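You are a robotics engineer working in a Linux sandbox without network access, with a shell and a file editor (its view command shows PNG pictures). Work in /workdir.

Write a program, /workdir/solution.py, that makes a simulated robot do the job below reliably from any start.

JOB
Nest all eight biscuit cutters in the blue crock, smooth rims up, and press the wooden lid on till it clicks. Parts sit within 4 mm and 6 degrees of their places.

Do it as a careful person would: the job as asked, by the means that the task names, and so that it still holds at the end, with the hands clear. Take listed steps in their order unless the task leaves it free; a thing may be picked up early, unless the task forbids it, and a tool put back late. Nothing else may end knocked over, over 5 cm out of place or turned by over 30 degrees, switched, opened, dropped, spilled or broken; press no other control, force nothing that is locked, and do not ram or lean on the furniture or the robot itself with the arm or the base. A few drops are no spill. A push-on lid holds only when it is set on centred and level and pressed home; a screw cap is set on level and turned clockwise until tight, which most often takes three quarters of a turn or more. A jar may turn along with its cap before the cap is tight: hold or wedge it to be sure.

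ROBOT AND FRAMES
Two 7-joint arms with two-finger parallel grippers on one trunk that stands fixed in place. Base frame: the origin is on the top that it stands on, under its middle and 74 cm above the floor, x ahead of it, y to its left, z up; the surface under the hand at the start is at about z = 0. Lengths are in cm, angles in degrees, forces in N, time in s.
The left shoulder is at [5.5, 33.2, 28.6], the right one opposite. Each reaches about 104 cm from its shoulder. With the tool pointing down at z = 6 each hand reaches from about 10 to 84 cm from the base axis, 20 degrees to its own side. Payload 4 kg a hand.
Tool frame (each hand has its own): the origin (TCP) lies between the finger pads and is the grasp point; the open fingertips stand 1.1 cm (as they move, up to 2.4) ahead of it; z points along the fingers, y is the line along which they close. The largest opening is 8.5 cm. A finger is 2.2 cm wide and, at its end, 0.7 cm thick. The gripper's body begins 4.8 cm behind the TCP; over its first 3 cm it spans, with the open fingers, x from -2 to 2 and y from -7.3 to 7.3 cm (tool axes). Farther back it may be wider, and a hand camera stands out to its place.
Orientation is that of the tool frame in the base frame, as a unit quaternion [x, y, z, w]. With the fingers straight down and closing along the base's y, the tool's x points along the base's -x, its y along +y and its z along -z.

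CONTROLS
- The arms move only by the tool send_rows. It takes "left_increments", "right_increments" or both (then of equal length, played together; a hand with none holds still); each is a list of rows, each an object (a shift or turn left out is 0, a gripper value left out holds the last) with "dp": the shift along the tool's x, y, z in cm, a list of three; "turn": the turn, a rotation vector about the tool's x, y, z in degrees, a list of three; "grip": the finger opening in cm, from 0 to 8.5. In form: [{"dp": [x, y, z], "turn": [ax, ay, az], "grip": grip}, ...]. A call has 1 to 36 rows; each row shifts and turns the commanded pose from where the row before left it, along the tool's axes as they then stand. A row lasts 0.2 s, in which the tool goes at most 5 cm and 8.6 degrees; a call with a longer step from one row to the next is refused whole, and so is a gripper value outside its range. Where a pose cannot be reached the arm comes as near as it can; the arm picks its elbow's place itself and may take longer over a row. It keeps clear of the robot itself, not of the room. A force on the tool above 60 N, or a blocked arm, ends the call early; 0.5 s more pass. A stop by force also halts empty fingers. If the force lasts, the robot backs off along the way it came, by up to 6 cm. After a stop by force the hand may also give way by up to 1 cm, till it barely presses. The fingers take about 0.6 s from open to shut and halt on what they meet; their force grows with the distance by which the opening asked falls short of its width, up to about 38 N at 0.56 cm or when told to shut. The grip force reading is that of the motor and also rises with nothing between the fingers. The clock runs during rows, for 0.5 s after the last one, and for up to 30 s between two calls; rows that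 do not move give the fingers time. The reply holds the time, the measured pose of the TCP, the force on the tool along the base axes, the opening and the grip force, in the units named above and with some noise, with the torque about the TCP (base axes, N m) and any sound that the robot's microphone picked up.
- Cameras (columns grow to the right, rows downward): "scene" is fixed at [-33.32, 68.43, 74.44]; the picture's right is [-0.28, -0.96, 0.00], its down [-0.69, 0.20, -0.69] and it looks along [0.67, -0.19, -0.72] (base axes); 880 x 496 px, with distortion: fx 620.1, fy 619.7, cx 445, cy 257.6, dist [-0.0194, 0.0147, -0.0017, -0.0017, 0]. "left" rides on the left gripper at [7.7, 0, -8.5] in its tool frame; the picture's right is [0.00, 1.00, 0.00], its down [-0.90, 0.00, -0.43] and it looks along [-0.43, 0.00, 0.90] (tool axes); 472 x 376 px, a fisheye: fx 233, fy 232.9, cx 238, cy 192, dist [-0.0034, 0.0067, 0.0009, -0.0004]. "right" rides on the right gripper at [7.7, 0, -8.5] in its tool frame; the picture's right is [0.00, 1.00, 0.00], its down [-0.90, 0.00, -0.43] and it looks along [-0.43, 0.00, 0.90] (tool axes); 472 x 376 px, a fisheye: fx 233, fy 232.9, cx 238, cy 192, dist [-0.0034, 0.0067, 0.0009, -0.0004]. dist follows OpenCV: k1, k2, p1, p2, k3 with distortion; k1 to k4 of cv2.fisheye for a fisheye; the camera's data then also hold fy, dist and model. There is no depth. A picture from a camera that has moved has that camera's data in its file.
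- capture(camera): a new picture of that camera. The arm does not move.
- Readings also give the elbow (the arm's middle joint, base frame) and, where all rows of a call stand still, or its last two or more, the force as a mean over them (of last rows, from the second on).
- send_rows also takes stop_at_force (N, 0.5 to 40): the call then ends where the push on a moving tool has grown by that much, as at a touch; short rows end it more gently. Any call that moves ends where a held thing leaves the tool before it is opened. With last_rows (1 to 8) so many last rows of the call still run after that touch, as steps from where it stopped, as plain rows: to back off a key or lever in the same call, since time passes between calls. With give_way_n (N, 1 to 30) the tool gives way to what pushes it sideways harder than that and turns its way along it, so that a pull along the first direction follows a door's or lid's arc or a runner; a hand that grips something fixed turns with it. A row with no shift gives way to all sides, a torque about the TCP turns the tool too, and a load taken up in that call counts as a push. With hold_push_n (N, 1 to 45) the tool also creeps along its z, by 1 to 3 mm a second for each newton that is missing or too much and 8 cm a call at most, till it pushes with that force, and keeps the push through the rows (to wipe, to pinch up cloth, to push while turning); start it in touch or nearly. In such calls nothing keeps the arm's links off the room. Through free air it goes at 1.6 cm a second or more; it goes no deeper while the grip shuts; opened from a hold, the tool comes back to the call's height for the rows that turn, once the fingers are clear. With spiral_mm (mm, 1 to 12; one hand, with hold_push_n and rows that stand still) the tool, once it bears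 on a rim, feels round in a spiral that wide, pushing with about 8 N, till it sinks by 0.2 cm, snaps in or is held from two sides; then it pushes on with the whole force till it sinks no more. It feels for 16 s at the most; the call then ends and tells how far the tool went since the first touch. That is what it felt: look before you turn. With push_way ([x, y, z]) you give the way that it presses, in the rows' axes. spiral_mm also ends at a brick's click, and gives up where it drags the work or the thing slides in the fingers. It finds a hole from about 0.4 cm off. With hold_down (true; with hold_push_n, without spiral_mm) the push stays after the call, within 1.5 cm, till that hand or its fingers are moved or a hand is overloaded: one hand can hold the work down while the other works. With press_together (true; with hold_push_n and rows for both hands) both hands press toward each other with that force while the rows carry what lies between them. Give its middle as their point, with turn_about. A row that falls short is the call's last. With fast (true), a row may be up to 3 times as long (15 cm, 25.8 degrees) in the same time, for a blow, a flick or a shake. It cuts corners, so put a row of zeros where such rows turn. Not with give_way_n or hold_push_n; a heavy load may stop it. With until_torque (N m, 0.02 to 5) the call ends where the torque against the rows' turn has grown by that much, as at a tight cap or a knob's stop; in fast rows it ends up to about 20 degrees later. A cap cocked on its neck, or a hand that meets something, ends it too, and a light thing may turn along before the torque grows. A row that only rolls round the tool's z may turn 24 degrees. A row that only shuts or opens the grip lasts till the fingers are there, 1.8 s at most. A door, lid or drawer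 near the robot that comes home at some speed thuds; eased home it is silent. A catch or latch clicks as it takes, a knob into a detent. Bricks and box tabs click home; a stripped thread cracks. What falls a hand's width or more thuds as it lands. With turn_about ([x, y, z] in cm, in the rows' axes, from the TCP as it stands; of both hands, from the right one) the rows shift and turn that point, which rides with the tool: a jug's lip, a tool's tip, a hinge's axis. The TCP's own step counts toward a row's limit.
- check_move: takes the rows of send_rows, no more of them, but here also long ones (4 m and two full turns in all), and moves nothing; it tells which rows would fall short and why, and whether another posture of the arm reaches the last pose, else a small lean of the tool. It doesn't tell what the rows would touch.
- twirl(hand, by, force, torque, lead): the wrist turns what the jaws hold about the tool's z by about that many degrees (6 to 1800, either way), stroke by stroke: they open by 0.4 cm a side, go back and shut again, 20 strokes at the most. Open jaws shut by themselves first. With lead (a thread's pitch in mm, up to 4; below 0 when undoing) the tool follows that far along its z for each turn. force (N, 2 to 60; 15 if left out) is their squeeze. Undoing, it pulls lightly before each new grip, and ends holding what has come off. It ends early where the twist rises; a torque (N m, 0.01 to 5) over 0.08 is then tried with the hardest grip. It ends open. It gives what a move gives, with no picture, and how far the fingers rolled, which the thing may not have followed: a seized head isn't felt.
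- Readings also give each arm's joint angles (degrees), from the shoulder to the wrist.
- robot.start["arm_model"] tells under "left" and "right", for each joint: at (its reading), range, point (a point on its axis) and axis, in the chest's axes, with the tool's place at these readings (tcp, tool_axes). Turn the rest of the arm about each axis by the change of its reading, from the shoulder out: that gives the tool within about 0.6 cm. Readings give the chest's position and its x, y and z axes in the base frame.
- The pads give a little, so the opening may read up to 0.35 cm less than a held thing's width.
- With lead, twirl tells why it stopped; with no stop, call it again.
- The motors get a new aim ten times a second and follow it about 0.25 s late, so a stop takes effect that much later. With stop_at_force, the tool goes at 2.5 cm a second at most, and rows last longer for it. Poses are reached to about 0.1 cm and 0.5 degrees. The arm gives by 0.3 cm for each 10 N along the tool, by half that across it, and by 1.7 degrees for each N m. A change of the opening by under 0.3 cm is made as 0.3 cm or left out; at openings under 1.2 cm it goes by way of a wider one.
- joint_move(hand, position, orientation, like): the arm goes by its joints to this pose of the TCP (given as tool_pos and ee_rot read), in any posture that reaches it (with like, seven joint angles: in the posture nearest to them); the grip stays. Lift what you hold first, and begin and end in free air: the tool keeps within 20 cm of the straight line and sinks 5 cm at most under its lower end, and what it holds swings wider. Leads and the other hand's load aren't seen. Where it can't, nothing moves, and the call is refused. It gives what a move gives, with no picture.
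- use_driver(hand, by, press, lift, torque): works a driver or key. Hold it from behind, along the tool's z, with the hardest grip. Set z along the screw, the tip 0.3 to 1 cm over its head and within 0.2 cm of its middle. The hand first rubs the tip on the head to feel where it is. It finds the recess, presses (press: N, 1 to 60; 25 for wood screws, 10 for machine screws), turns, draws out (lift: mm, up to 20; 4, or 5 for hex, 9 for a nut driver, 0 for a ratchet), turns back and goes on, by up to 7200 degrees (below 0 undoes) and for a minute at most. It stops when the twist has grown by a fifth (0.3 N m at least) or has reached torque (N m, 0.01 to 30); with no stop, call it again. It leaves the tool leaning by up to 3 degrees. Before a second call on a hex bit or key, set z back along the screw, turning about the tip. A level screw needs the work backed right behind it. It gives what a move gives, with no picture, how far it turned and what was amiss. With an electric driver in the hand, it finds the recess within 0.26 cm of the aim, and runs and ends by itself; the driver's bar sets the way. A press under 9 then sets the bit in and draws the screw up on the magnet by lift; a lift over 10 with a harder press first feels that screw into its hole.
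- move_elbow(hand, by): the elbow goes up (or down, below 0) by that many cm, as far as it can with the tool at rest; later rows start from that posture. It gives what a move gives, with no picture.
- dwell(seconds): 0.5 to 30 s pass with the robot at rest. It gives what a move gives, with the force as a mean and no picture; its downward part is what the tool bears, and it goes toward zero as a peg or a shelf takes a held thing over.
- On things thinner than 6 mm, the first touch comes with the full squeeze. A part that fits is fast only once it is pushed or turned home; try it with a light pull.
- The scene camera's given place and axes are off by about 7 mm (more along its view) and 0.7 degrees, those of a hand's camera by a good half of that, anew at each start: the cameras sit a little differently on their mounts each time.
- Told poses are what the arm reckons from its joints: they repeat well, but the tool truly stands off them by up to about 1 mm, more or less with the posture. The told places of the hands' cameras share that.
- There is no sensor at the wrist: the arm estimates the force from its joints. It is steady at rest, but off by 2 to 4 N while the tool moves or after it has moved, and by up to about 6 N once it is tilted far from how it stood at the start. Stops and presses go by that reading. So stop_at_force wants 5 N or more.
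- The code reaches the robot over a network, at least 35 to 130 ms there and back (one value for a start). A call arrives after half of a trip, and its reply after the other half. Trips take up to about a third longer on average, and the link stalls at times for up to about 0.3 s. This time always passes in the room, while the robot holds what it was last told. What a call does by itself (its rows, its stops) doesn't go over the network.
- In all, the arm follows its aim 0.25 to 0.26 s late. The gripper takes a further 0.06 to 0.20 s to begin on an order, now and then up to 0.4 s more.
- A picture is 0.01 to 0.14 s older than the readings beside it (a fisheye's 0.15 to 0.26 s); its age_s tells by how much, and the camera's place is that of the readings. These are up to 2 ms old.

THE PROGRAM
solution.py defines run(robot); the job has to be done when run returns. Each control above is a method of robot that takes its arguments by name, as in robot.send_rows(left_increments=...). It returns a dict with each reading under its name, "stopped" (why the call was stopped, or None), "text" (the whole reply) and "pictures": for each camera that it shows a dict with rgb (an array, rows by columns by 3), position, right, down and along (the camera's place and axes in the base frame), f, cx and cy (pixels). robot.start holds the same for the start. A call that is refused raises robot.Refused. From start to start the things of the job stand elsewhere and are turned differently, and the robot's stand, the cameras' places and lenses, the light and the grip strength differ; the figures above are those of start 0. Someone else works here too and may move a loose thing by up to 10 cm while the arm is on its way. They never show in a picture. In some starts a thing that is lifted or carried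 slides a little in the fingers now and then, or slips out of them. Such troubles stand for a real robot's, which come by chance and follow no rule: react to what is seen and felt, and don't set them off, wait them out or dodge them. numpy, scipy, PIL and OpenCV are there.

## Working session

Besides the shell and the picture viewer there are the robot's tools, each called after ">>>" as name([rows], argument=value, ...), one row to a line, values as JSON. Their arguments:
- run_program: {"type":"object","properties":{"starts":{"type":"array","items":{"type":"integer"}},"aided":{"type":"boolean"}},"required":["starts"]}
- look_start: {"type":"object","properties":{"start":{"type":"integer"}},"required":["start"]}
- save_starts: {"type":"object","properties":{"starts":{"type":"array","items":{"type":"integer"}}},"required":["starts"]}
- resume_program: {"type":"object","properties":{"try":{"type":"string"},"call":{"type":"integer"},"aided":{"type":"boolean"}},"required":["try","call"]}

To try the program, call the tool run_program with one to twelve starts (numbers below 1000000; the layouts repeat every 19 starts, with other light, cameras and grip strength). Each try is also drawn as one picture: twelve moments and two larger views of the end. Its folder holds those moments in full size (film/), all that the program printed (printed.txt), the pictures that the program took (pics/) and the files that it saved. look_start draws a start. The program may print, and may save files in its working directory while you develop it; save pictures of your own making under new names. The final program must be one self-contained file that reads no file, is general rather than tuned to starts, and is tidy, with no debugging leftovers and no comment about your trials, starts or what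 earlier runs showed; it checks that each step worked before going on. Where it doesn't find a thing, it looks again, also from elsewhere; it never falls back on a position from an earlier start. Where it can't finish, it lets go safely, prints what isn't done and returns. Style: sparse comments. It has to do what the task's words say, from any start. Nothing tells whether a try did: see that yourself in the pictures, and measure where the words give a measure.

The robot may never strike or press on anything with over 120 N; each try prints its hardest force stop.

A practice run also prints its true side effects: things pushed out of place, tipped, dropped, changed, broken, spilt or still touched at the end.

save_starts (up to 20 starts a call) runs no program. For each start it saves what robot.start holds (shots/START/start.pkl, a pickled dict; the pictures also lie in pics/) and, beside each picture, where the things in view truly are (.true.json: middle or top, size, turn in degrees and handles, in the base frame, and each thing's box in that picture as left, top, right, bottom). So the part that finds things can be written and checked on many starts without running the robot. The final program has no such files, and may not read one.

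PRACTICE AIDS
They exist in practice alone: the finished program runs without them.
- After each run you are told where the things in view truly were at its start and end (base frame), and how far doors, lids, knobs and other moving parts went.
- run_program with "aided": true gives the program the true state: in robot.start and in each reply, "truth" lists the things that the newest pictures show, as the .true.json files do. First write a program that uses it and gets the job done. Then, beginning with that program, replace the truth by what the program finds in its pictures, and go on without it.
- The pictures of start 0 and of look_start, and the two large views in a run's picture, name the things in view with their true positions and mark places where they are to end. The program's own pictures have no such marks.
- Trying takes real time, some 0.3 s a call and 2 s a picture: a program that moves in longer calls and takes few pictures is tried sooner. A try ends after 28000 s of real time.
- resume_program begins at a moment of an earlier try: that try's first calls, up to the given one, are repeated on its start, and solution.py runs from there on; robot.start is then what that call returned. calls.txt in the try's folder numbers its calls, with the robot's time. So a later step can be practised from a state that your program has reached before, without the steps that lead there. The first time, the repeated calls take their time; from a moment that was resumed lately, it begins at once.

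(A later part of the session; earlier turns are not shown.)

>>> run_program(starts=[5], aided=true)

```text
start 5: the program ran to its end; ended at 266 s after 206 calls; force stops 0; side effects: none; picture: runs/005_start5/film.png
truly, at the start (base frame, cm): stoneware crock middle [36.2, 20.3, 2.2], turned -98.0 degrees; white biscuit cutter middle [50.0, 14.2, 1.6], turned 99.0 degrees; teal biscuit cutter middle [19.6, 40.4, 1.6], turned 143.0 degrees; green biscuit cutter middle [25.1, 19.7, 1.6], turned -1.0 degrees; yellow biscuit cutter middle [47.8, 28.0, 1.6], turned 91.0 degrees; orange biscuit cutter middle [31.9, 5.3, 1.6], turned 30.0 degrees; red biscuit cutter middle [26.1, -4.7, 1.6], turned 36.0 degrees; pink biscuit cutter middle [32.6, 32.4, 1.6], turned -27.0 degrees; purple biscuit cutter middle [19.0, 31.8, 1.6], turned -33.0 degrees; wooden lid middle [47.5, -1.5, 1.8], turned 20.0 degrees; gingerbread door gable middle [42.4, -18.8, 5.2], turned -90.0 degrees; gingerbread side wall middle [38.6, -18.8, 3.6], turned -90.0 degrees; gingerbread side wall middle [34.8, -18.8, 3.6], turned -90.0 degrees; gingerbread back gable middle [46.2, -18.8, 5.2], turned -90.0 degrees; wall biscuit holder middle [40.5, -18.8, 0.9], turned -90.0 degrees; gingerbread roof panel middle [27.0, -18.8, 1.1], turned 0.0 degrees
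truly, at the end (base frame, cm): stoneware crock middle [36.2, 20.2, 2.2], turned -98.0 degrees; white biscuit cutter middle [36.2, 20.1, 2.6], turned 98.0 degrees; teal biscuit cutter middle [36.3, 20.1, 2.6], turned 144.0 degrees; green biscuit cutter middle [36.2, 20.2, 2.6], turned -3.0 degrees; yellow biscuit cutter middle [36.2, 20.1, 2.6], turned 91.0 degrees; orange biscuit cutter middle [36.2, 20.1, 2.6], turned 30.0 degrees; red biscuit cutter middle [36.2, 20.1, 2.6], turned 35.0 degrees; pink biscuit cutter middle [36.2, 20.2, 2.6], turned -30.0 degrees; purple biscuit cutter middle [36.3, 20.1, 2.6], turned -36.0 degrees; wooden lid middle [36.2, 20.2, 5.4], turned 20.0 degrees; gingerbread side wall middle [34.8, -18.8, 3.6], turned -90.0 degrees; gingerbread side wall middle [38.6, -18.8, 3.6], turned -90.0 degrees; gingerbread roof panel middle [27.0, -18.8, 1.1], turned 0.0 degrees; gingerbread door gable middle [42.4, -18.8, 5.2], turned -90.0 degrees; wall biscuit holder middle [40.5, -18.8, 0.9], turned -90.0 degrees; gingerbread back gable middle [46.2, -18.8, 5.2], turned -90.0 degrees
  [ 29.8  19.2  11.3 190.    0. ] err [ 0.03 -0.12 -0.03] [-0.1  0.1  0. ] j [-86.  50. -41.  76.  33.  66.  32.] dj [-20. -41.  33. -23.] w 2.44 
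    [29.8, 19.0, 9.0] 0 [36.2, 20.3, 2.2]
191  246.7 r entry      [ 36.2  20.3   9.  190.    0. ] err [ 0.07 -0.11 -0.07] [-0.1 -0.   0.1] j [-78.  56. -38.  66.  33.  68.  30.] dj [-17. -38.  33. -20.] w 2.44 
    [36.2, 20.2, 6.7] 0
194  249.8 r insert     [ 36.3  20.3   7.8 189.9   0.1] err [0. 0. 0.] [0. 0. 0.] j [-77.  57. -38.  67.  34.  67.  30.] dj [-17. -38.  34. -21.] w 2.44 stopped in row 6 (right hand): the force on the tool changed by as much as was asked; the commanded pose now lies on the row's line, as far along as the tool got
    [36.2, 20.3, 5.5] 0 stopped in row 6 (right hand): the force on the tool changed by as much as was asked; the commanded pose now lies on the row's line, as far along as the tool got
197  252.7 r press      [ 36.3  20.3   7.8 189.9   0.1] err [0. 0. 0.] [0. 0. 0.] j [-77.  57. -38.  66.  34.  67.  30.] dj [-17. -38.  34. -21.] w 2.44 
    10 [36.2, 20.3, 5.5] 0 [-0.59, -1.44, 7.99] [('stopped', None), ('clock', 252.7), ('stops so far', 1)]
198  254.4 r press      [ 36.3  20.3   7.6 189.9   0.1] err [0. 0. 0.] [0. 0. 0.] j [-77.  57. -37.  67.  34.  66.  30.] dj [-17. -37.  34. -21.] w 2.44 
    20 [36.2, 20.3, 5.4] 0 [-3.27, -4.13, 16.73] [('stopped', None), ('clock', 254.4), ('heard', 'snap'), ('stops so far', 1)]
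199  256.1 r press      [ 36.4  20.3   7.5 189.9   0.2] err [0. 0. 0.] [0. 0. 0.] j [-77.  57. -37.  67.  34.  66.  30.] dj [-17. -37.  34. -21.] w 2.44 
    30 [36.2, 20.3, 5.4] 0 [-4.79, -6.29, 27.06] [('stopped', None), ('clock', 256.1), ('stops so far', 1)]
200  257.7 r press      [ 36.4  20.3   7.4 189.9   0.1] err [0. 0. 0.] [0. 0. 0.] j [-77.  57. -37.  67.  34.  66.  30.] dj [-17. -37.  34. -21.] w 2.44 
    40 [36.2, 20.3, 5.4] 0 [-6.92, -9.69, 37.72] [('stopped', None), ('clock', 257.7), ('stops so far', 1)]
202  261.4 r up         [ 36.4  20.3   9.  189.9   0.1] err [ 0.02  0.15 -1.57] [ 0.4  0.  -0.1] j [-77.  57. -36.  67.  33.  66.  30.] dj [-16. -36.  33. -20.] w 3.37 
203  263.2 r up         [ 29.8  19.2  11.3 190.    0. ] err [-0.05 -0.09 -2.39] [ 0.   0.  -0.2] j [-84.  51. -37.  77.  32.  62.  33.] dj [-19. -37.  32. -22.] w 8.51 
   -> [36.2, 20.2, 5.4] 0 [36.2, 20.2, 2.2]
206  265.9 r up         [ 29.8  19.2  19.3 190.    0. ] err [-0.07 -0.15 -2.47] [ 0.   0.  -0.2] j [-85.  46. -40.  72.  29.  72.  36.] dj [-20. -40.  29. -20.] w 8.51
```

```bash
cd /workdir; cut -c1-190 runs/005_start5/printed.txt | sed -E 's/ +/ /g; s/\[ /[/g; s/ \]/]/g' | head -120
```

```text
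== white 30 right [50. 14.2 2.96 120. 0.] [36.2 20.3 5.81 120. 0.]
 1 8.1 l park3 [50.2 28.5 68.1 187.8 52.8] err [0. 0. 0.] [0. 0. 0.] j [-94. 10. -132. 65. 42. 79. -34.] dj [-116. -132. 18. -8.] w 3.0 stopped in row 33 (left han
 2 9.9 r survey1 [38. 14. 20. 345.8 0.] err [0. 0.01 -0.06] [0.2 -0. -0.4] j [-56. 40. -2. 68. 1. 72. -111.] dj [-1. -2. 1. -1.] w 8.51 
 5 15.2 r survey1 [38. 14. 20. 235.8 0.] err [-0.07 0.02 -0.07] [0.1 0.3 0.1] j [-71. 42. -30. 70. 20. 73. -14.] dj [-15. -30. 20. -14.] w 8.51 
 8 20.4 r survey1 [38. 14. 20. 125.8 0.] err [-0.05 -0.02 -0.02] [0.1 0.1 -0.3] j [-81. 47. -54. 70. 37. 80. 84.] dj [-26. -54. 37. -25.] w 8.51 
 11 23.7 r hover1 [50. 14.2 8.5 120. 0.] err [-0.01 0.06 -0.09] [-0.1 -0.1 -0.2] j [-65. 64. -50. 56. 45. 77. 84.] dj [-18. -50. 45. -23.] w 8.51 
 14 26.3 r near [50. 14.2 5. 120. 0.] err [-0.05 0.06 -0.1] [0.1 -0.1 -0.2] j [-66. 66. -49. 58. 46. 73. 83.] dj [-18. -49. 46. -24.] w 8.51 
 15 28.1 r down [50. 14.2 3. 120. 0.] err [-0.04 0.07 -0.04] [0.1 -0.1 -0.2] j [-65. 67. -48. 58. 46. 71. 83.] dj [-18. -48. 46. -24.] w 8.51 
 16 29.9 r grip [50. 14.2 3. 120. 0.] err [-0.03 0.07 -0.] [0.1 -0.1 -0.2] j [-65. 67. -48. 58. 46. 71. 83.] dj [-18. -48. 46. -24.] w 8.21 
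 19 32.7 r lift [50. 14.2 8.5 120. 0.] err [-0.03 0.04 0.03] [0.1 -0.1 -0.2] j [-65. 63. -49. 56. 44. 76. 85.] dj [-18. -49. 44. -22.] w 8.21 
 20 35.1 r carry1 [33. 25.9 11.3 120. 0.] err [-0.05 -0.02 -0.05] [0.1 -0.1 -0.3] j [-84. 62. -51. 54. 44. 80. 104.] dj [-18. -51. 44. -22.] w 8.21 
 [33.0, 25.8, 9.9] 0 [36.2, 20.3, 2.2]
 23 38.8 r entry [36.2 20.3 7.7 120. 0.] err [-0.03 0.08 0.02] [0.1 -0.1 -0.2] j [-82. 60. -51. 67. 45. 72. 94.] dj [-22. -51. 45. -27.] w 8.21 
 [36.2, 20.3, 6.3] 0
 26 41.8 r insert [36.2 20.3 5.8 120. 0.] err [-0.07 0.03 0.02] [0.1 -0.1 -0.2] j [-82. 62. -50. 68. 46. 70. 93.] dj [-22. -50. 46. -28.] w 8.21 
 28 44.4 r up [36.2 20.3 7.3 120. 0.] err [-0.03 0.04 0.04] [0.1 -0.1 -0.2] j [-82. 61. -50. 67. 45. 71. 94.] dj [-22. -50. 45. -27.] w 8.51 
 29 46.2 r up [33. 25.9 11.3 120. 0.] err [-0.07 0.03 -0.01] [0.1 -0.1 -0.2] j [-83. 62. -50. 54. 44. 80. 104.] dj [-18. -50. 44. -21.] w 8.51 
 -> [36.2, 20.2, 2.6] 0 [36.2, 20.3, 2.2]
== teal 28 right [19.66 40.25 3.5 110. -28.] [36.26 20.15 6.35 110. -28.]
 32 49.7 r hover1 [19.7 40.2 9. 110. -28.] err [-0.09 0.02 0.03] [-0.2 0.1 -0.2] j [-90. 61. -41. 64. 68. 57. 106.] dj [-17. -41. 42. -19.] w 8.51 
 35 52.5 r near [19.7 40.2 5.5 110. -28.] err [-0.11 0.01 -0.01] [-0.2 -0.1 -0.] j [-89. 63. -39. 65. 70. 53. 103.] dj [-17. -39. 41. -20.] w 8.51 
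 36 54.3 r down [19.7 40.2 3.5 110. -28.] err [-0.07 -0.01 -0.] [-0.2 -0.1 -0.] j [-89. 65. -38. 65. 71. 52. 102.] dj [-16. -38. 41. -19.] w 8.51 
 37 55.8 r grip [19.7 40.2 3.5 110. -28.] err [-0.07 0. 0.03] [-0.2 -0.1 -0.] j [-89. 65. -38. 65. 71. 52. 102.] dj [-16. -38. 41. -19.] w 7.44 
 40 58.7 r lift [19.7 40.2 9. 110. -28.] err [-0.07 0.03 -0.] [-0.2 -0.1 -0.2] j [-90. 61. -41. 64. 67. 56. 106.] dj [-17. -41. 41. -19.] w 7.44 
 41 61.5 r carry1 [35.4 22.6 13.5 110. -28.] err [0.05 0.02 -0.] [-0.1 -0.2 -0.1] j [-73. 48. -41. 84. 66. 63. 79.] dj [-22. -41. 31. -18.] w 7.44 
 [35.3, 22.8, 11.6] 0 [36.2, 20.3, 2.2]
 44 65.0 r entry [36.3 20.1 8.2 110. -28.] err [-0.03 0.05 0.02] [-0.1 -0.2 -0.1] j [-70. 51. -38. 89. 70. 58. 70.] dj [-21. -38. 29. -17.] w 7.44 
 [36.2, 20.3, 6.3] 0
 47 68.1 r insert [36.3 20.1 6.4 110. -28.] err [0.03 -0.01 -0.04] [-0.1 -0. -0.] j [-70. 53. -38. 89. 73. 58. 68.] dj [-21. -38. 30. -17.] w 7.44 
 49 71.0 r up [36.3 20.1 7.9 110. -28.] err [-0.03 0.06 -0.01] [-0.2 -0.1 -0.2] j [-70. 52. -38. 89. 71. 58. 69.] dj [-22. -38. 30. -17.] w 8.25 
 50 72.9 r up [35.4 22.6 13.5 110. -28.] err [-0. 0.08 0.11] [-0.2 -0.1 -0.2] j [-73. 48. -40. 84. 65. 62. 80.] dj [-22. -40. 30. -18.] w 8.51 
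 -> [36.3, 20.3, 2.6] 0 [36.2, 20.3, 2.2]
== green 2 right [25.1 19.7 3.51 160. 0.] [36.2 20.3 6.36 160. 0.]
 53 76.8 r hover1 [25.1 19.7 9. 160. 0.] err [0.04 -0.04 0.01] [-0.1 0. -0.3] j [-93. 52. -44. 80. 37. 64. 63.] dj [-23. -44. 37. -27.] w 7.92 
 56 79.5 r near [25.1 19.7 5.5 160. 0.] err [-0.02 -0.01 -0.02] [-0.1 0. -0.2] j [-92. 54. -42. 81. 39. 60. 62.] dj [-22. -42. 39. -28.] w 7.92 
 57 81.3 r down [25.1 19.7 3.5 160. 0.] err [0.02 -0.03 -0.03] [-0.1 0. -0.2] j [-92. 56. -41. 82. 40. 57. 61.] dj [-21. -41. 40. -29.] w 7.92 
 58 83.0 r grip [25.1 19.7 3.5 160. 0.] err [0.02 0.02 -0.] [-0.1 0. -0.2] j [-92. 56. -41. 82. 40. 57. 61.] dj [-21. -41. 40. -29.] w 6.59 
 61 85.8 r lift [25.1 19.7 9. 160. 0.] err [-0.01 0. 0.03] [-0.1 0. -0.2] j [-93. 52. -44. 80. 37. 64. 63.] dj [-23. -44. 37. -27.] w 6.59 
 62 87.5 r carry1 [30.1 22.5 11.3 160. 0.] err [0.05 -0.02 -0.05] [-0.2 -0.1 -0.2] j [-86. 55. -43. 67. 36. 72. 64.] dj [-19. -43. 36. -23.] w 6.59 
 [30.1, 22.5, 9.4] 0 [36.2, 20.3, 2.2]
 65 91.1 r entry [36.2 20.3 8.2 160. 0.] err [0. 0.04 -0.] [-0.1 -0.1 -0.2] j [-79. 58. -43. 66. 38. 70. 58.] dj [-19. -43. 38. -23.] w 6.59 
 [36.2, 20.3, 6.3] 0
 68 94.1 r insert [36.2 20.3 6.4 160. 0.] err [-0.02 0.02 0.02] [-0.1 0. -0.2] j [-79. 59. -42. 67. 38. 67. 57.] dj [-19. -42. 38. -23.] w 6.59 
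 70 96.7 r up [36.2 20.3 7.9 160. 0.] err [-0.04 0.05 0.02] [-0.1 0. -0.2] j [-79. 58. -42. 66. 38. 69. 58.] dj [-19. -42. 38. -23.] w 7.51 
 71 98.6 r up [30.1 22.5 11.3 160. 0.] err [-0.03 0.01 -0.03] [-0.1 0. -0.2] j [-86. 55. -44. 67. 37. 72. 64.] dj [-20. -44. 37. -23.] w 8.51 
 -> [36.2, 20.4, 2.6] 0 [36.2, 20.3, 2.2]
== yellow 13 right [47.71 27.93 3.84 220. 10.] [36.11 20.23 6.69 220. 10.]
 74 102.8 r hover1 [47.7 27.9 9.3 220. 10.] err [-0. 0.04 -0.06] [-0. -0.2 0.1] j [-66. 66. -32. 38. 29. 71. 6.] dj [-9. -32. 32. -11.] w 7.1 
 77 105.4 r near [47.7 27.9 5.8 220. 10.] err [-0.04 0. -0.05] [0.1 -0.1 -0.3] j [-66. 68. -32. 41. 29. 66. 5.] dj [-9. -32. 32. -13.] w 7.1 
 78 107.2 r down [47.7 27.9 3.8 220. 10.] err [-0.01 0.08 0.03] [0.1 -0.1 -0.3] j [-66. 69. -31. 42. 29. 65. 5.] dj [-9. -31. 32. -13.] w 7.1 
 79 108.9 r grip [47.7 27.9 3.8 220. 10.] err [-0.01 0.08 0.05] [0.1 -0.1 -0.3] j [-66. 69. -31. 42. 29. 65. 5.] dj [-9. -31. 32. -13.] w 5.85 
 82 111.8 r lift [47.7 27.9 9.3 220. 10.] err [-0.01 0.04 0.06] [0.1 -0.1 -0.3] j [-65. 66. -31. 39. 28. 70. 6.] dj [-8. -31. 31. -12.] w 5.85 
 83 114.5 r carry1 [30.4 15.4 10.1 220. 10.] err [0.02 -0.02 -0.01] [0.1 -0.1 -0.3] j [-86. 41. -34. 95. 27. 42. 2.] dj [-21. -34. 34. -29.] w 5.85 
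 [30.4, 15.4, 7.7] 0 [36.2, 20.3, 2.2]
 86 118.2 r entry [36.1 20.2 8.5 220. 10.] err [0.06 0. -0.09] [0.1 -0.1 -0.3] j [-79. 50. -32. 80. 28. 49. 2.] dj [-17. -32. 33. -24.] w 5.85 
 [36.2, 20.3, 6.2] 0
 89 121.3 r insert [36.1 20.2 6.7 220. 10.] err [0.02 0. -0.05] [0.1 -0.1 -0.3] j [-80. 51. -32. 81. 30. 47. 0.] dj [-17. -32. 35. -26.] w 5.85 
 91 123.7 r up [36.1 20.2 8.2 220. 10.] err [-0. 0.02 0.05] [0. 0. -0.3] j [-80. 50. -33. 80. 29. 48. 1.] dj [-17. -33. 34. -25.] w 6.62 
 92 125.5 r up [30.4 15.4 10.1 220. 10.] err [-0.02 -0.05 0.05] [0.1 0.1 -0.3] j [-86. 41. -34. 95. 27. 42. 2.] dj [-21. -34. 34. -28.] w 8.51 
 -> [36.2, 20.3, 2.6] 0 [36.2, 20.3, 2.2]
== orange 0 right [31.9 5.3 3.89 220. 0.] [36.2 20.3 6.74 220. 0.]
 95 128.5 r hover1 [31.9 5.3 9.4 220. 0.] err [0.07 -0.05 0.] [0.1 0.1 -0.2] j [-77. 38. -32. 102. 26. 48. -8.] dj [-21. -32. 26. -24.] w 6.33 
 98 131.1 r near [31.9 5.3 5.9 220. 0.] err [0. -0.05 -0.05] [-0. 0.1 -0.2] j [-75. 41. -30. 103. 29. 43. -10.] dj [-19. -30. 29. -26.] w 6.33 
 99 132.9 r down [31.9 5.3 3.9 220. 0.] err [0. -0.07 -0.06] [-0. 0.1 -0.2] j [-74. 43. -28. 104. 30. 40. -11.] dj [-18. -28. 30. -27.] w 6.33 
100 134.7 r grip [31.9 5.3 3.9 220. 0.] err [0. -0.06 -0.04] [-0. 0.1 -0.2] j [-74. 43. -28. 104. 30. 40. -11.] dj [-18. -28. 30. -27.] w 5.03 
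103 137.5 r lift [31.9 5.3 9.4 220. 0.] err [0.01 -0.06 -0.03] [-0. 0.1 -0.2] j [-77. 38. -32. 102. 26. 48. -8.] dj [-21. -32. 26. -24.] w 5.03 
104 139.4 r carry1 [31.2 16.1 11.3 220. 0.] err [-0. -0.05 -0.06] [0. 0. -0.3] j [-81. 46. -33. 81. 26. 61. 3.] dj [-18. -33. 26. -20.] w 5.03 
 [31.2, 16.1, 9.0] 0 [36.2, 20.3, 2.2]
107 143.0 r entry [36.2 20.3 8.6 220. 0.] err [0. -0.03 0.02] [0.1 0. -0.2] j [-74. 55. -31. 66. 27. 66. 3.] dj [-14. -31. 27. -17.] w 5.03 
 [36.2, 20.3, 6.4] 0
110 146.0 r insert [36.2 20.3 6.7 220. 0.] err [-0.04 -0.01 -0.04] [-0. 0.1 -0.2] j [-74. 56. -30. 67. 28. 64. 3.] dj [-14. -30. 28. -18.] w 5.03 
112 148.5 r up [36.2 20.3 8.2 220. 0.] err [-0.03 -0.06 0.03] [0.1 0. -0.2] j [-75. 55. -32. 66. 28. 66. 3.] dj [-14. -32. 28. -18.] w 5.85 
113 150.3 r up [31.2 16.1 11.3 220. 0.] err [-0.03 -0.03 0.02] [0.1 0.3 -0.2] j [-80. 46. -32. 81. 26. 61. 3.] dj [-18. -32. 26. -20.] w 8.51 
 -> [36.1, 20.3, 2.6] 0 [36.2, 20.3, 2.2]
== red 7 right [26.1 -4.7 4.02 220. 0.] [36.2 20.3 6.87 220. 0.]
116 153.8 r hover1 [26.1 -4.7 9.5 220. 0.] err [0.09 -0.02 -0.04] [0.2 0.2 -0.2] j [-79. 27. -33. 123. 25. 36. -12.] dj [-24. -33. 25. -27.] w 5.51 
119 156.5 r near [26.1 -4.7 6. 220. 0.] err [0.1 -0.06 -0.05] [-0. 0.1 -0.2] j [-75. 32. -28. 125. 30. 30. -16.] dj [-20. -28. 30. -31.] w 5.51 
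120 158.3 r down [26.1 -4.7 4. 220. 0.] err [0.07 -0.03 -0.04] [-0. 0.1 -0.2] j [-73. 34. -25. 126. 32. 26. -18.] dj [-18. -25. 32. -33.] w 5.51 
121 160.0 r grip [26.1 -4.7 4. 220. 0.] err [0.07 -0.03 -0.03] [-0. 0.1 -0.2] j [-73. 34. -25. 126. 32. 26. -18.] dj [-18. -25. 32. -33.] w 4.25 
124 162.9 r lift [26.1 -4.7 9.5 220. 0.] err [0.05 -0.08 -0.04] [-0. 0.1 -0.2] j [-80. 27. -34. 123. 25. 36. -12.] dj [-25. -34. 25. -27.] w 4.25 
125 165.5 r carry1 [31.2 16.1 11.3 220. 0.] err [-0.05 -0.07 -0.12] [0. 0. -0.2] j [-81. 46. -33. 81. 27. 61. 2.] dj [-18. -33. 27. -20.] w 4.25 
 [31.2, 16.0, 8.9] 0 [36.2, 20.3, 2.2]
128 169.2 r entry [36.2 20.3 8.7 220. 0.] err [0. -0.05 -0.07] [-0. 0.1 -0.2] j [-75. 55. -31. 66. 28. 66. 3.] dj [-14. -31. 28. -17.] w 4.25 
 [36.1, 20.2, 6.3] 0
131 172.2 r insert [36.2 20.3 6.9 220. 0.] err [-0.01 -0.03 -0.03] [-0. 0.1 -0.2] j [-74. 56. -31. 67. 28. 64. 3.] dj [-14. -31. 28. -18.] w 4.25 
133 174.7 r up [36.2 20.3 8.4 220. 0.] err [-0.03 -0.09 -0.02] [0.1 0. -0.2] j [-74. 55. -31. 66. 28. 66. 3.] dj [-14. -31. 28. -17.] w 5.03 
134 176.5 r up [31.2 16.1 11.3 220. 0.] err [-0. -0.05 -0.03] [0.1 0.1 -0.2] j [-81. 46. -33. 81. 26. 61. 3.] dj [-18. -33. 26. -20.] w 8.51 
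 -> [36.1, 20.2, 2.6] 0 [36.2, 20.3, 2.2]
== pink 12 right [32.54 32.23 4.24 250. 10.] [36.14 20.13 7.09 250. 10.]
137 180.1 r hover1 [32.5 32.2 9.7 250. 10.] err [0.01 -0.08 -0.03] [0.2 -0.2 -0.2] j [-77. 59. -25. 53. 25. 62. -15.] dj [-9. -25. 24. -12.] w 4.74 
140 182.8 r near [32.5 32.2 6.2 250. 10.] err [-0.05 -0.03 -0.14] [0.2 -0.2 -0.] j [-77. 61. -24. 55. 25. 58. -16.] dj [-9. -24. 25. -13.] w 4.74 
141 184.6 r down [32.5 32.2 4.2 250. 10.] err [0.03 -0.1 -0.07] [0.2 -0.2 -0.] j [-77. 62. -23. 56. 26. 56. -16.] dj [-9. -23. 25. -13.] w 4.74 
142 185.6 r grip [32.5 32.2 4.2 250. 10.] err [0.03 -0.09 -0.02] [0.1 -0.1 -0.1] j [-77. 62. -23. 56. 26. 56. -16.] dj [-9. -23. 25. -13.] w 3.44 
145 188.4 r lift [32.5 32.2 9.7 250. 10.] err [-0.02 -0.03 -0.03] [0.1 -0.1 -0.1] j [-76. 59. -24. 53. 24. 62. -14.] dj [-9. -24. 23. -12.] w 3.44 
146 190.9 r carry1 [33.6 13.1 10.1 250. 10.] err [0.01 -0.07 -0.01] [0.1 -0.1 -0.1] j [-72. 38. -22. 96. 26. 40. -33.] dj [-14. -22. 22. -19.] w 3.44 
 [33.7, 13.4, 7.4] 0 [36.2, 20.3, 2.2]
149 194.5 r entry [36.1 20.1 8.9 250. 10.] err [0. 0.04 -0.03] [0.2 -0.2 -0.] j [-71. 47. -22. 80. 25. 48. -28.] dj [-12. -22. 22. -16.] w 3.44 
 [36.2, 20.4, 6.3] 0
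152 197.6 r insert [36.1 20.1 7.1 250. 10.] err [-0.01 0. -0.03] [0.1 -0.1 -0.1] j [-72. 49. -22. 81. 27. 46. -30.] dj [-12. -22. 24. -18.] w 3.44 
154 200.0 r up [36.1 20.1 8.6 250. 10.] err [-0.01 -0.05 0.01] [0.1 -0.1 -0.1] j [-72. 47. -22. 80. 26. 47. -29.] dj [-12. -22. 23. -17.] w 4.33 
155 201.8 r up [33.6 13.1 10.1 250. 10.] err [-0. -0.05 -0.01] [0.1 0.1 -0.1] j [-71. 38. -21. 96. 25. 40. -33.] dj [-13. -21. 21. -18.] w 8.51 
 -> [36.2, 20.4, 2.6] 0 [36.2, 20.3, 2.2]
== purple 13 right [19.19 31.83 4.32 190. -10.] [36.39 20.33 7.17 190. -10.]
158 206.2 r hover1 [19.2 31.8 9.8 190. -10.] err [-0.05 -0.05 0.03] [0. 0.2 -0.1] j [-84. 65. -33. 41. 38. 86. 52.] dj [-10. -33. 29. -11.] w 3.96 
161 208.8 r near [19.2 31.8 6.3 190. -10.] err [-0.02 -0.09 -0.05] [-0.1 0.2 -0.2] j [-85. 67. -34. 43. 40. 82. 50.] dj [-10. -34. 31. -12.] w 3.96 
162 210.7 r down [19.2 31.8 4.3 190. -10.] err [0.02 -0.1 -0.03] [-0.1 0.2 -0.1] j [-85. 68. -34. 44. 40. 80. 49.] dj [-10. -34. 31. -12.] w 3.96 
163 211.9 r grip [19.2 31.8 4.3 190. -10.] err [0.01 -0.1 -0.01] [-0.1 0.2 -0.1] j [-85. 68. -34. 44. 40. 80. 49.] dj [-10. -34. 31. -12.] w 2.59 
166 214.7 r lift [19.2 31.8 9.8 190. -10.] err [0.03 -0.07 0.03] [-0.1 0.2 -0.1] j [-84. 65. -34. 41. 38. 86. 51.] dj [-10. -34. 29. -11.] w 2.59 
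167 216.9 r carry1 [31.1 19.4 12.3 190. -10.] err [0.09 -0.07 0.1] [0. 0.2 -0.1] j [-76. 53. -35. 64. 35. 79. 31.] dj [-16. -35. 27. -17.] w 2.59 
 [31.0, 19.3, 9.7] 0 [36.2, 20.3, 2.2]
170 220.4 r entry [36.4 20.3 9. 190. -10.] err [0.03 -0.08 -0.04] [-0.1 0.2 -0.1] j [-70. 60. -35. 55. 36. 81. 29.] dj [-13. -35. 29. -15.] w 2.59 
 [36.3, 20.2, 6.3] 0
173 223.4 r insert [36.4 20.3 7.2 190. -10.] err [0.06 -0.05 -0.04] [-0.1 0.2 -0.2] j [-70. 62. -34. 56. 37. 79. 29.] dj [-13. -34. 29. -15.] w 2.59 
175 226.0 r up [36.4 20.3 8.7 190. -10.] err [0.07 -0.09 0.01] [-0.1 0.2 -0.1] j [-70. 60. -35. 55. 36. 81. 29.] dj [-13. -35. 29. -15.] w 3.48 
176 227.8 r up [31.1 19.4 12.3 190. -10.] err [0.08 -0.07 0.04] [-0.1 0.2 -0.1] j [-76. 54. -36. 64. 36. 80. 31.] dj [-16. -36. 27. -17.] w 8.51 
 -> [36.3, 20.2, 2.6] 0 [36.2, 20.3, 2.2]
== lid 1 right [47.5 -1.5 4.11 190. 0.] [36.2 20.3 7.51 190. 0.]
179 231.6 r hover1 [47.5 -1.5 9.6 190. 0.] err [0.09 -0.09 -0.02] [0.1 0. 0.1] j [-60. 46. -40. 89. 33. 57. 1.] dj [-23. -40. 33. -26.] w 3.77 
182 234.2 r near [47.5 -1.5 6.1 190. 0.] err [0.1 -0.03 -0.06] [-0.1 -0. 0.1] j [-59. 49. -37. 90. 34. 53. -0.] dj [-22. -37. 34. -28.] w 3.74 
183 236.0 r down [47.5 -1.5 4.1 190. 0.] err [0.08 -0.03 -0.] [-0.1 0.1 0.1] j [-58. 50. -36. 91. 36. 51. -1.] dj [-21. -36. 36. -28.] w 3.74 
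```

```bash
cd /workdir && ls -la && cat src/a_head.py && cat src/b_plan.py
```

```text
total 84
drwxr-xr-x  8 agent agent  4096 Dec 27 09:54 .
drwxr-xr-x 22 root  root   4096 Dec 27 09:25 ..
-rw-r--r--  1 agent agent  5865 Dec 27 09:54 dev_aided.py
-rw-r--r--  1 agent agent  2218 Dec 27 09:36 devlib.py
-rw-r--r--  1 agent agent   654 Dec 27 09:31 lay.py
-rw-r--r--  1 agent agent   681 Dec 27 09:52 layouts.py
drwxr-xr-x  2 agent agent  4096 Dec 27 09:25 pics
-rw-r--r--  1 agent agent   302 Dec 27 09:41 pl.sh
drwxr-xr-x  6 agent agent  4096 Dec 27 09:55 runs
drwxr-xr-x 21 agent agent  4096 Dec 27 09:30 shots
-rw-r--r--  1 agent agent 18368 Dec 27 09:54 solution.py
drwxr-xr-x  2 agent agent  4096 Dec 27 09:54 src
drwxr-xr-x  3 agent agent  4096 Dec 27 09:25 start0
-rw-r--r--  1 agent agent  1581 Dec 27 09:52 t_kin.py
drwxr-xr-x  2 agent agent  4096 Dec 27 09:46 v
-rw-r--r--  1 agent agent  1222 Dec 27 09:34 vlib.py
"""Nest eight biscuit cutters in a crock and press its lid on. Lengths are in cm, angles in degrees."""
from dataclasses import dataclass, field

import cv2
import numpy as np
from scipy import ndimage
from scipy.optimize import least_squares
from scipy.sparse.csgraph import dijkstra
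from scipy.spatial.transform import Rotation

CUTTERS = {'white': 4.12, 'teal': 3.72, 'green': 3.32, 'yellow': 2.92,
           'orange': 2.52, 'red': 2.12, 'pink': 1.72, 'purple': 1.32}
RADIUS = {**CUTTERS, 'crock': 5.2, 'lid': 5.25}
CUTTER_HEIGHT, CROCK_HEIGHT, CROCK_FLOOR, LID_HEIGHT = 3.2, 4.4, 1.0, 3.6
HEIGHT = {**dict.fromkeys(CUTTERS, CUTTER_HEIGHT), 'crock': CROCK_HEIGHT, 'lid': LID_HEIGHT}
KNOB_RADIUS = 1.23
UP = np.array([0.0, 0.0, 1.0])


class Trouble(Exception):
    """A step did not work; the job looks again and retries."""


def unit(v):
    return v / (np.linalg.norm(v, axis=-1, keepdims=True) + 1e-12)


def dot(a, b):
    return (a * b).sum(-1)


# ---------------------------------------------------------------- arm geometry
# A pose is (x, y, z, yaw, pitch): the fingers always close along a level line.

SIGN = {'left': 1, 'right': -1}
UPPER_ARM, FOREARM, WRIST_TO_TCP = 42.1, 31.4, 31.0
MAX_OPENING = 8.5


def shoulder(side):
    return np.array([6.0, 33.0 * SIGN[side], 28.6])


def tool_axes(pose):
    yaw, pitch = np.radians(pose[..., 3]), np.radians(pose[..., 4])
    cy, sy, cp, sp = np.cos(yaw), np.sin(yaw), np.cos(pitch), np.sin(pitch)
    return np.stack([np.stack([-cp * cy, -cp * sy, sp], -1), np.stack([-sy, cy, 0 * cy], -1),
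                     np.stack([-sp * cy, -sp * sy, -cp], -1)], -1)


def raised(pose, dz):
    return pose + np.array([0, 0, dz, 0, 0])


def pose_at(side, point, in_tool, yaw, pitch):
    """Poses that bring the tool point in_tool to the base point."""
    yaw, pitch = np.broadcast_arrays(np.asarray(yaw, float), np.asarray(pitch, float))
    pose = np.zeros(yaw.shape + (5,))
    pose[..., 3], pose[..., 4] = yaw, pitch
    pose[..., :3] = point - np.einsum('...ij,...j->...i', tool_axes(pose), np.asarray(in_tool, float))
    return unwound(side, pose)


def unwound(side, pose, roll=0.0):
    """The same poses, with whole turns added to the yaw so that the last joint is nearest to roll."""
    pose = np.array(pose, float)
    pose[..., 3] += 360 * np.round((posture(side, pose)[0][..., 6] - roll) / 360)
    return pose


def posture(side, pose):
    """Joint angles (in the left arm's senses), elbow and wrist with the elbow straight up."""
    axes = tool_axes(pose)
    along = axes[..., 2]
    wrist = pose[..., :3] - WRIST_TO_TCP * along
    reach = wrist - shoulder(side)
    span = np.linalg.norm(reach, axis=-1)
    out = unit(reach * [1, 1, 0])
    bend = np.arccos(np.clip((span ** 2 - UPPER_ARM ** 2 - FOREARM ** 2) / (2 * UPPER_ARM * FOREARM), -1, 1))
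    lift = np.arcsin(reach[..., 2] / span) + np.arctan2(FOREARM * np.sin(bend), UPPER_ARM + FOREARM * np.cos(bend))
    elbow = shoulder(side) + UPPER_ARM * (np.cos(lift)[..., None] * out + np.sin(lift)[..., None] * UP)
    fore = unit(wrist - elbow)
    normal, hinge = np.cross(UP, out), unit(np.cross(fore, along))
    joints = np.stack([-np.arctan2(out[..., 1], out[..., 0]), np.pi / 2 - lift, 0 * lift, bend,
                       np.arctan2(dot(np.cross(normal, hinge), fore), dot(normal, hinge)),
                       np.arccos(np.clip(dot(fore, along), -1, 1)),
                       np.arctan2(dot(np.cross(-hinge, axes[..., 1]), along), dot(-hinge, axes[..., 1]))], -1)
    joints = np.degrees(joints)
    joints[..., 6] += 360 * np.round((180 - joints[..., 0] - pose[..., 3] - joints[..., 6]) / 360)
    return joints, elbow, wrist


def joint_slack(joints):
    """Degrees left before a joint limit or a singular posture is too near."""
    return np.min([joints[..., 3] - 24, 2 * (139 - joints[..., 3]), 95 - abs(joints[..., 4]),
                   joints[..., 5] - 16, 104 - joints[..., 5], 145 - abs(joints[..., 6]),
                   110 - abs(joints[..., 0])], axis=0)


def fingertip(width):
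    """How far the fingertips stand ahead of the TCP at this opening."""
    return np.sqrt(5.72 ** 2 - (width / 2 - 0.49) ** 2) - 3.26


def hand_balls(width):
    """The hand's outline in the tool frame, as rows of x, y, z and radius."""
    half, tip = width / 2, fingertip(width)
    side = [(x, half + y, tip - back, 0) for x in (-1.1, 0, 1.1)
            for y, back in ((0, 0), (0.75, 0), (1.1, 1), (1.5, 2), (0, 2))]
    side += [(x, half + y, tip - 3.3, 0) for x in (-2, 0, 2) for y in (1.5, 3.1)]
    side += [(0, half + 1.4, tip - 5.2, 2), (0, 5, -6.5, 2.1), (0, 4.6, -8, 2.1), (0, 1.5, -6.8, 2.1),
             (-5.7, 2.2, -7, 0), (-5.7, 2.2, -12.5, 0), (-3.5, 2.2, -7, 0),
             (6.2, 2.8, -14.5, 2.3), (10.2, 1.6, -9.3, 0), (8.8, 1.6, -7, 0), (6.2, 1.6, -8.2, 0), (7.5, 1.6, -11.2, 0)]
    middle = [(0, 0, -z, 4.0) for z in (11, 14, 18, 22)] + [(0, 0, -27, 5.2), (0, 0, -WRIST_TO_TCP, 6.0), (-5.7, 0, -7, 0)]
    return np.array(side + [(x, -y, z, r) for x, y, z, r in side] + middle, float)


def segment_distance(points, a, b):
    t = np.clip(dot(points - a, b - a) / dot(b - a, b - a), 0, 1)
    return np.linalg.norm(points - a - t[..., None] * (b - a), axis=-1)


MAP_ORIGIN, MAP_SHAPE = np.array([-10.0, -45.0]), (90, 140)


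@dataclass
class Room:
    """What the arms have to keep clear of."""
    far_wall: float = 65.0
    left_wall: float = 44.0
    clutter: np.ndarray = field(default_factory=lambda: np.zeros(MAP_SHAPE))
    cylinders: dict = field(default_factory=dict)
    limbs: dict = field(default_factory=dict)

    def clutter_height(self, points):
        cell = np.clip(np.round(points[..., :2] - MAP_ORIGIN).astype(int), 0, np.array(MAP_SHAPE) - 1)
        return self.clutter[cell[..., 0], cell[..., 1]]

    def margins(self, side, poses, balls, skip=()):
        """Clearance (cm) and joint slack (degrees) of each pose."""
        joints, elbow, wrist = posture(side, poses)
        hand = poses[:, None, :3] + np.einsum('nij,kj->nki', tool_axes(poses), balls[:, :3])
        share = np.linspace(0, 0.8, 5)[None, :, None]
        links = np.concatenate([elbow[:, None] * (1 - share) + wrist[:, None] * share,
                                elbow[:, None] * (1 - share[:, 1:4]) + shoulder(side) * share[:, 1:4]], 1)
        points = np.concatenate([hand, links], 1)
        radii = np.concatenate([balls[:, 3], [7.5, 6.5, 5.5, 5, 5, 6, 5.5, 5.5]])
        gaps = np.minimum(self.far_wall - points[..., 0], self.left_wall - points[..., 1])
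        for a, b, r in self.limbs.get('left' if side == 'right' else 'right', ()):
            gaps = np.minimum(gaps, segment_distance(points, a, b) - r)
        gaps -= radii
        near = np.minimum(hand[..., 2] + 0.5, hand[..., 2] - self.clutter_height(hand) + 0.5)
        fixed = [(0, 0, 8.0, 11.0), (0, 0, 4.0, 200.0)]
        for s in SIGN:
            fixed.append((*shoulder(s)[:2], 5.0, 36.0))
            near = np.minimum(near, np.linalg.norm(hand - shoulder(s), axis=-1) - 7.5)
        for x, y, r, top in fixed + [c for name, c in self.cylinders.items() if name not in skip]:
            near = np.minimum(near, np.maximum(np.hypot(hand[..., 0] - x, hand[..., 1] - y) - r, hand[..., 2] - top))
        return np.minimum(gaps.min(1), (near - balls[:, 3]).min(1)), joint_slack(joints)

    def route(self, side, start, goal, balls, skip=()):
        """Waypoints of a clear way from start to goal, found on a random road map."""
        weights = np.array([1, 1, 1.5, 0.1, 0.25])
        gap, slack = self.margins(side, np.array([start, goal]), balls, skip)

        def free(poses):
            nearest_end = np.stack([np.linalg.norm((poses - end) * weights, axis=1) for end in (start, goal)], 1)
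            g, s = self.margins(side, poses, balls, skip)
            return ((g >= np.minimum(0.9, (gap - 0.15 + 0.1 * nearest_end).min(1)))
                    & (s >= np.minimum(0, (slack - 2 + 0.2 * nearest_end).min(1))))

        def edge_free(a, b):
            return free(np.linspace(a, b, int(np.linalg.norm((b - a) * weights) / 0.8) + 2)).all()

        if edge_free(start, goal):
            return [goal]
        rng = np.random.default_rng(0)
        for spread in (0.5, 1.0, 2.0):
            share = rng.uniform(-0.2, 1.2, (1500, 1)).clip(0, 1)
            share = np.where(rng.random((1500, 5)) < 0.5, share, rng.random((1500, 5)).round())
            nodes = start + share * (goal - start) + rng.normal(size=(1500, 5)) * spread * np.array([9, 9, 5, 35, 12])
            nodes[:, 2] = np.maximum(nodes[:, 2], min(start[2], goal[2]))
            nodes[:, 4] = nodes[:, 4].clip(min(start[4], goal[4], -25), max(start[4], goal[4], 30))
            nodes = np.vstack([start, goal, nodes[free(nodes)][:130]])
            lengths = np.linalg.norm((nodes[:, None] - nodes) * weights, axis=-1) + 3
            passed = set()
            for _ in range(500):
                cost, before = dijkstra(lengths ** 1.15, indices=1, return_predecessors=True)
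                if not np.isfinite(cost[0]):
                    break
                way = [0]
                while way[-1] != 1:
                    way.append(before[way[-1]])
                for i, j in zip(way, way[1:]):
                    if (i, j) not in passed and not edge_free(nodes[i], nodes[j]):
                        lengths[i, j] = lengths[j, i] = 0
                        break
                    passed.add((i, j))
                else:
                    return list(nodes[way[1:]])
        raise Trouble(f'no clear way for the {side} arm')
```

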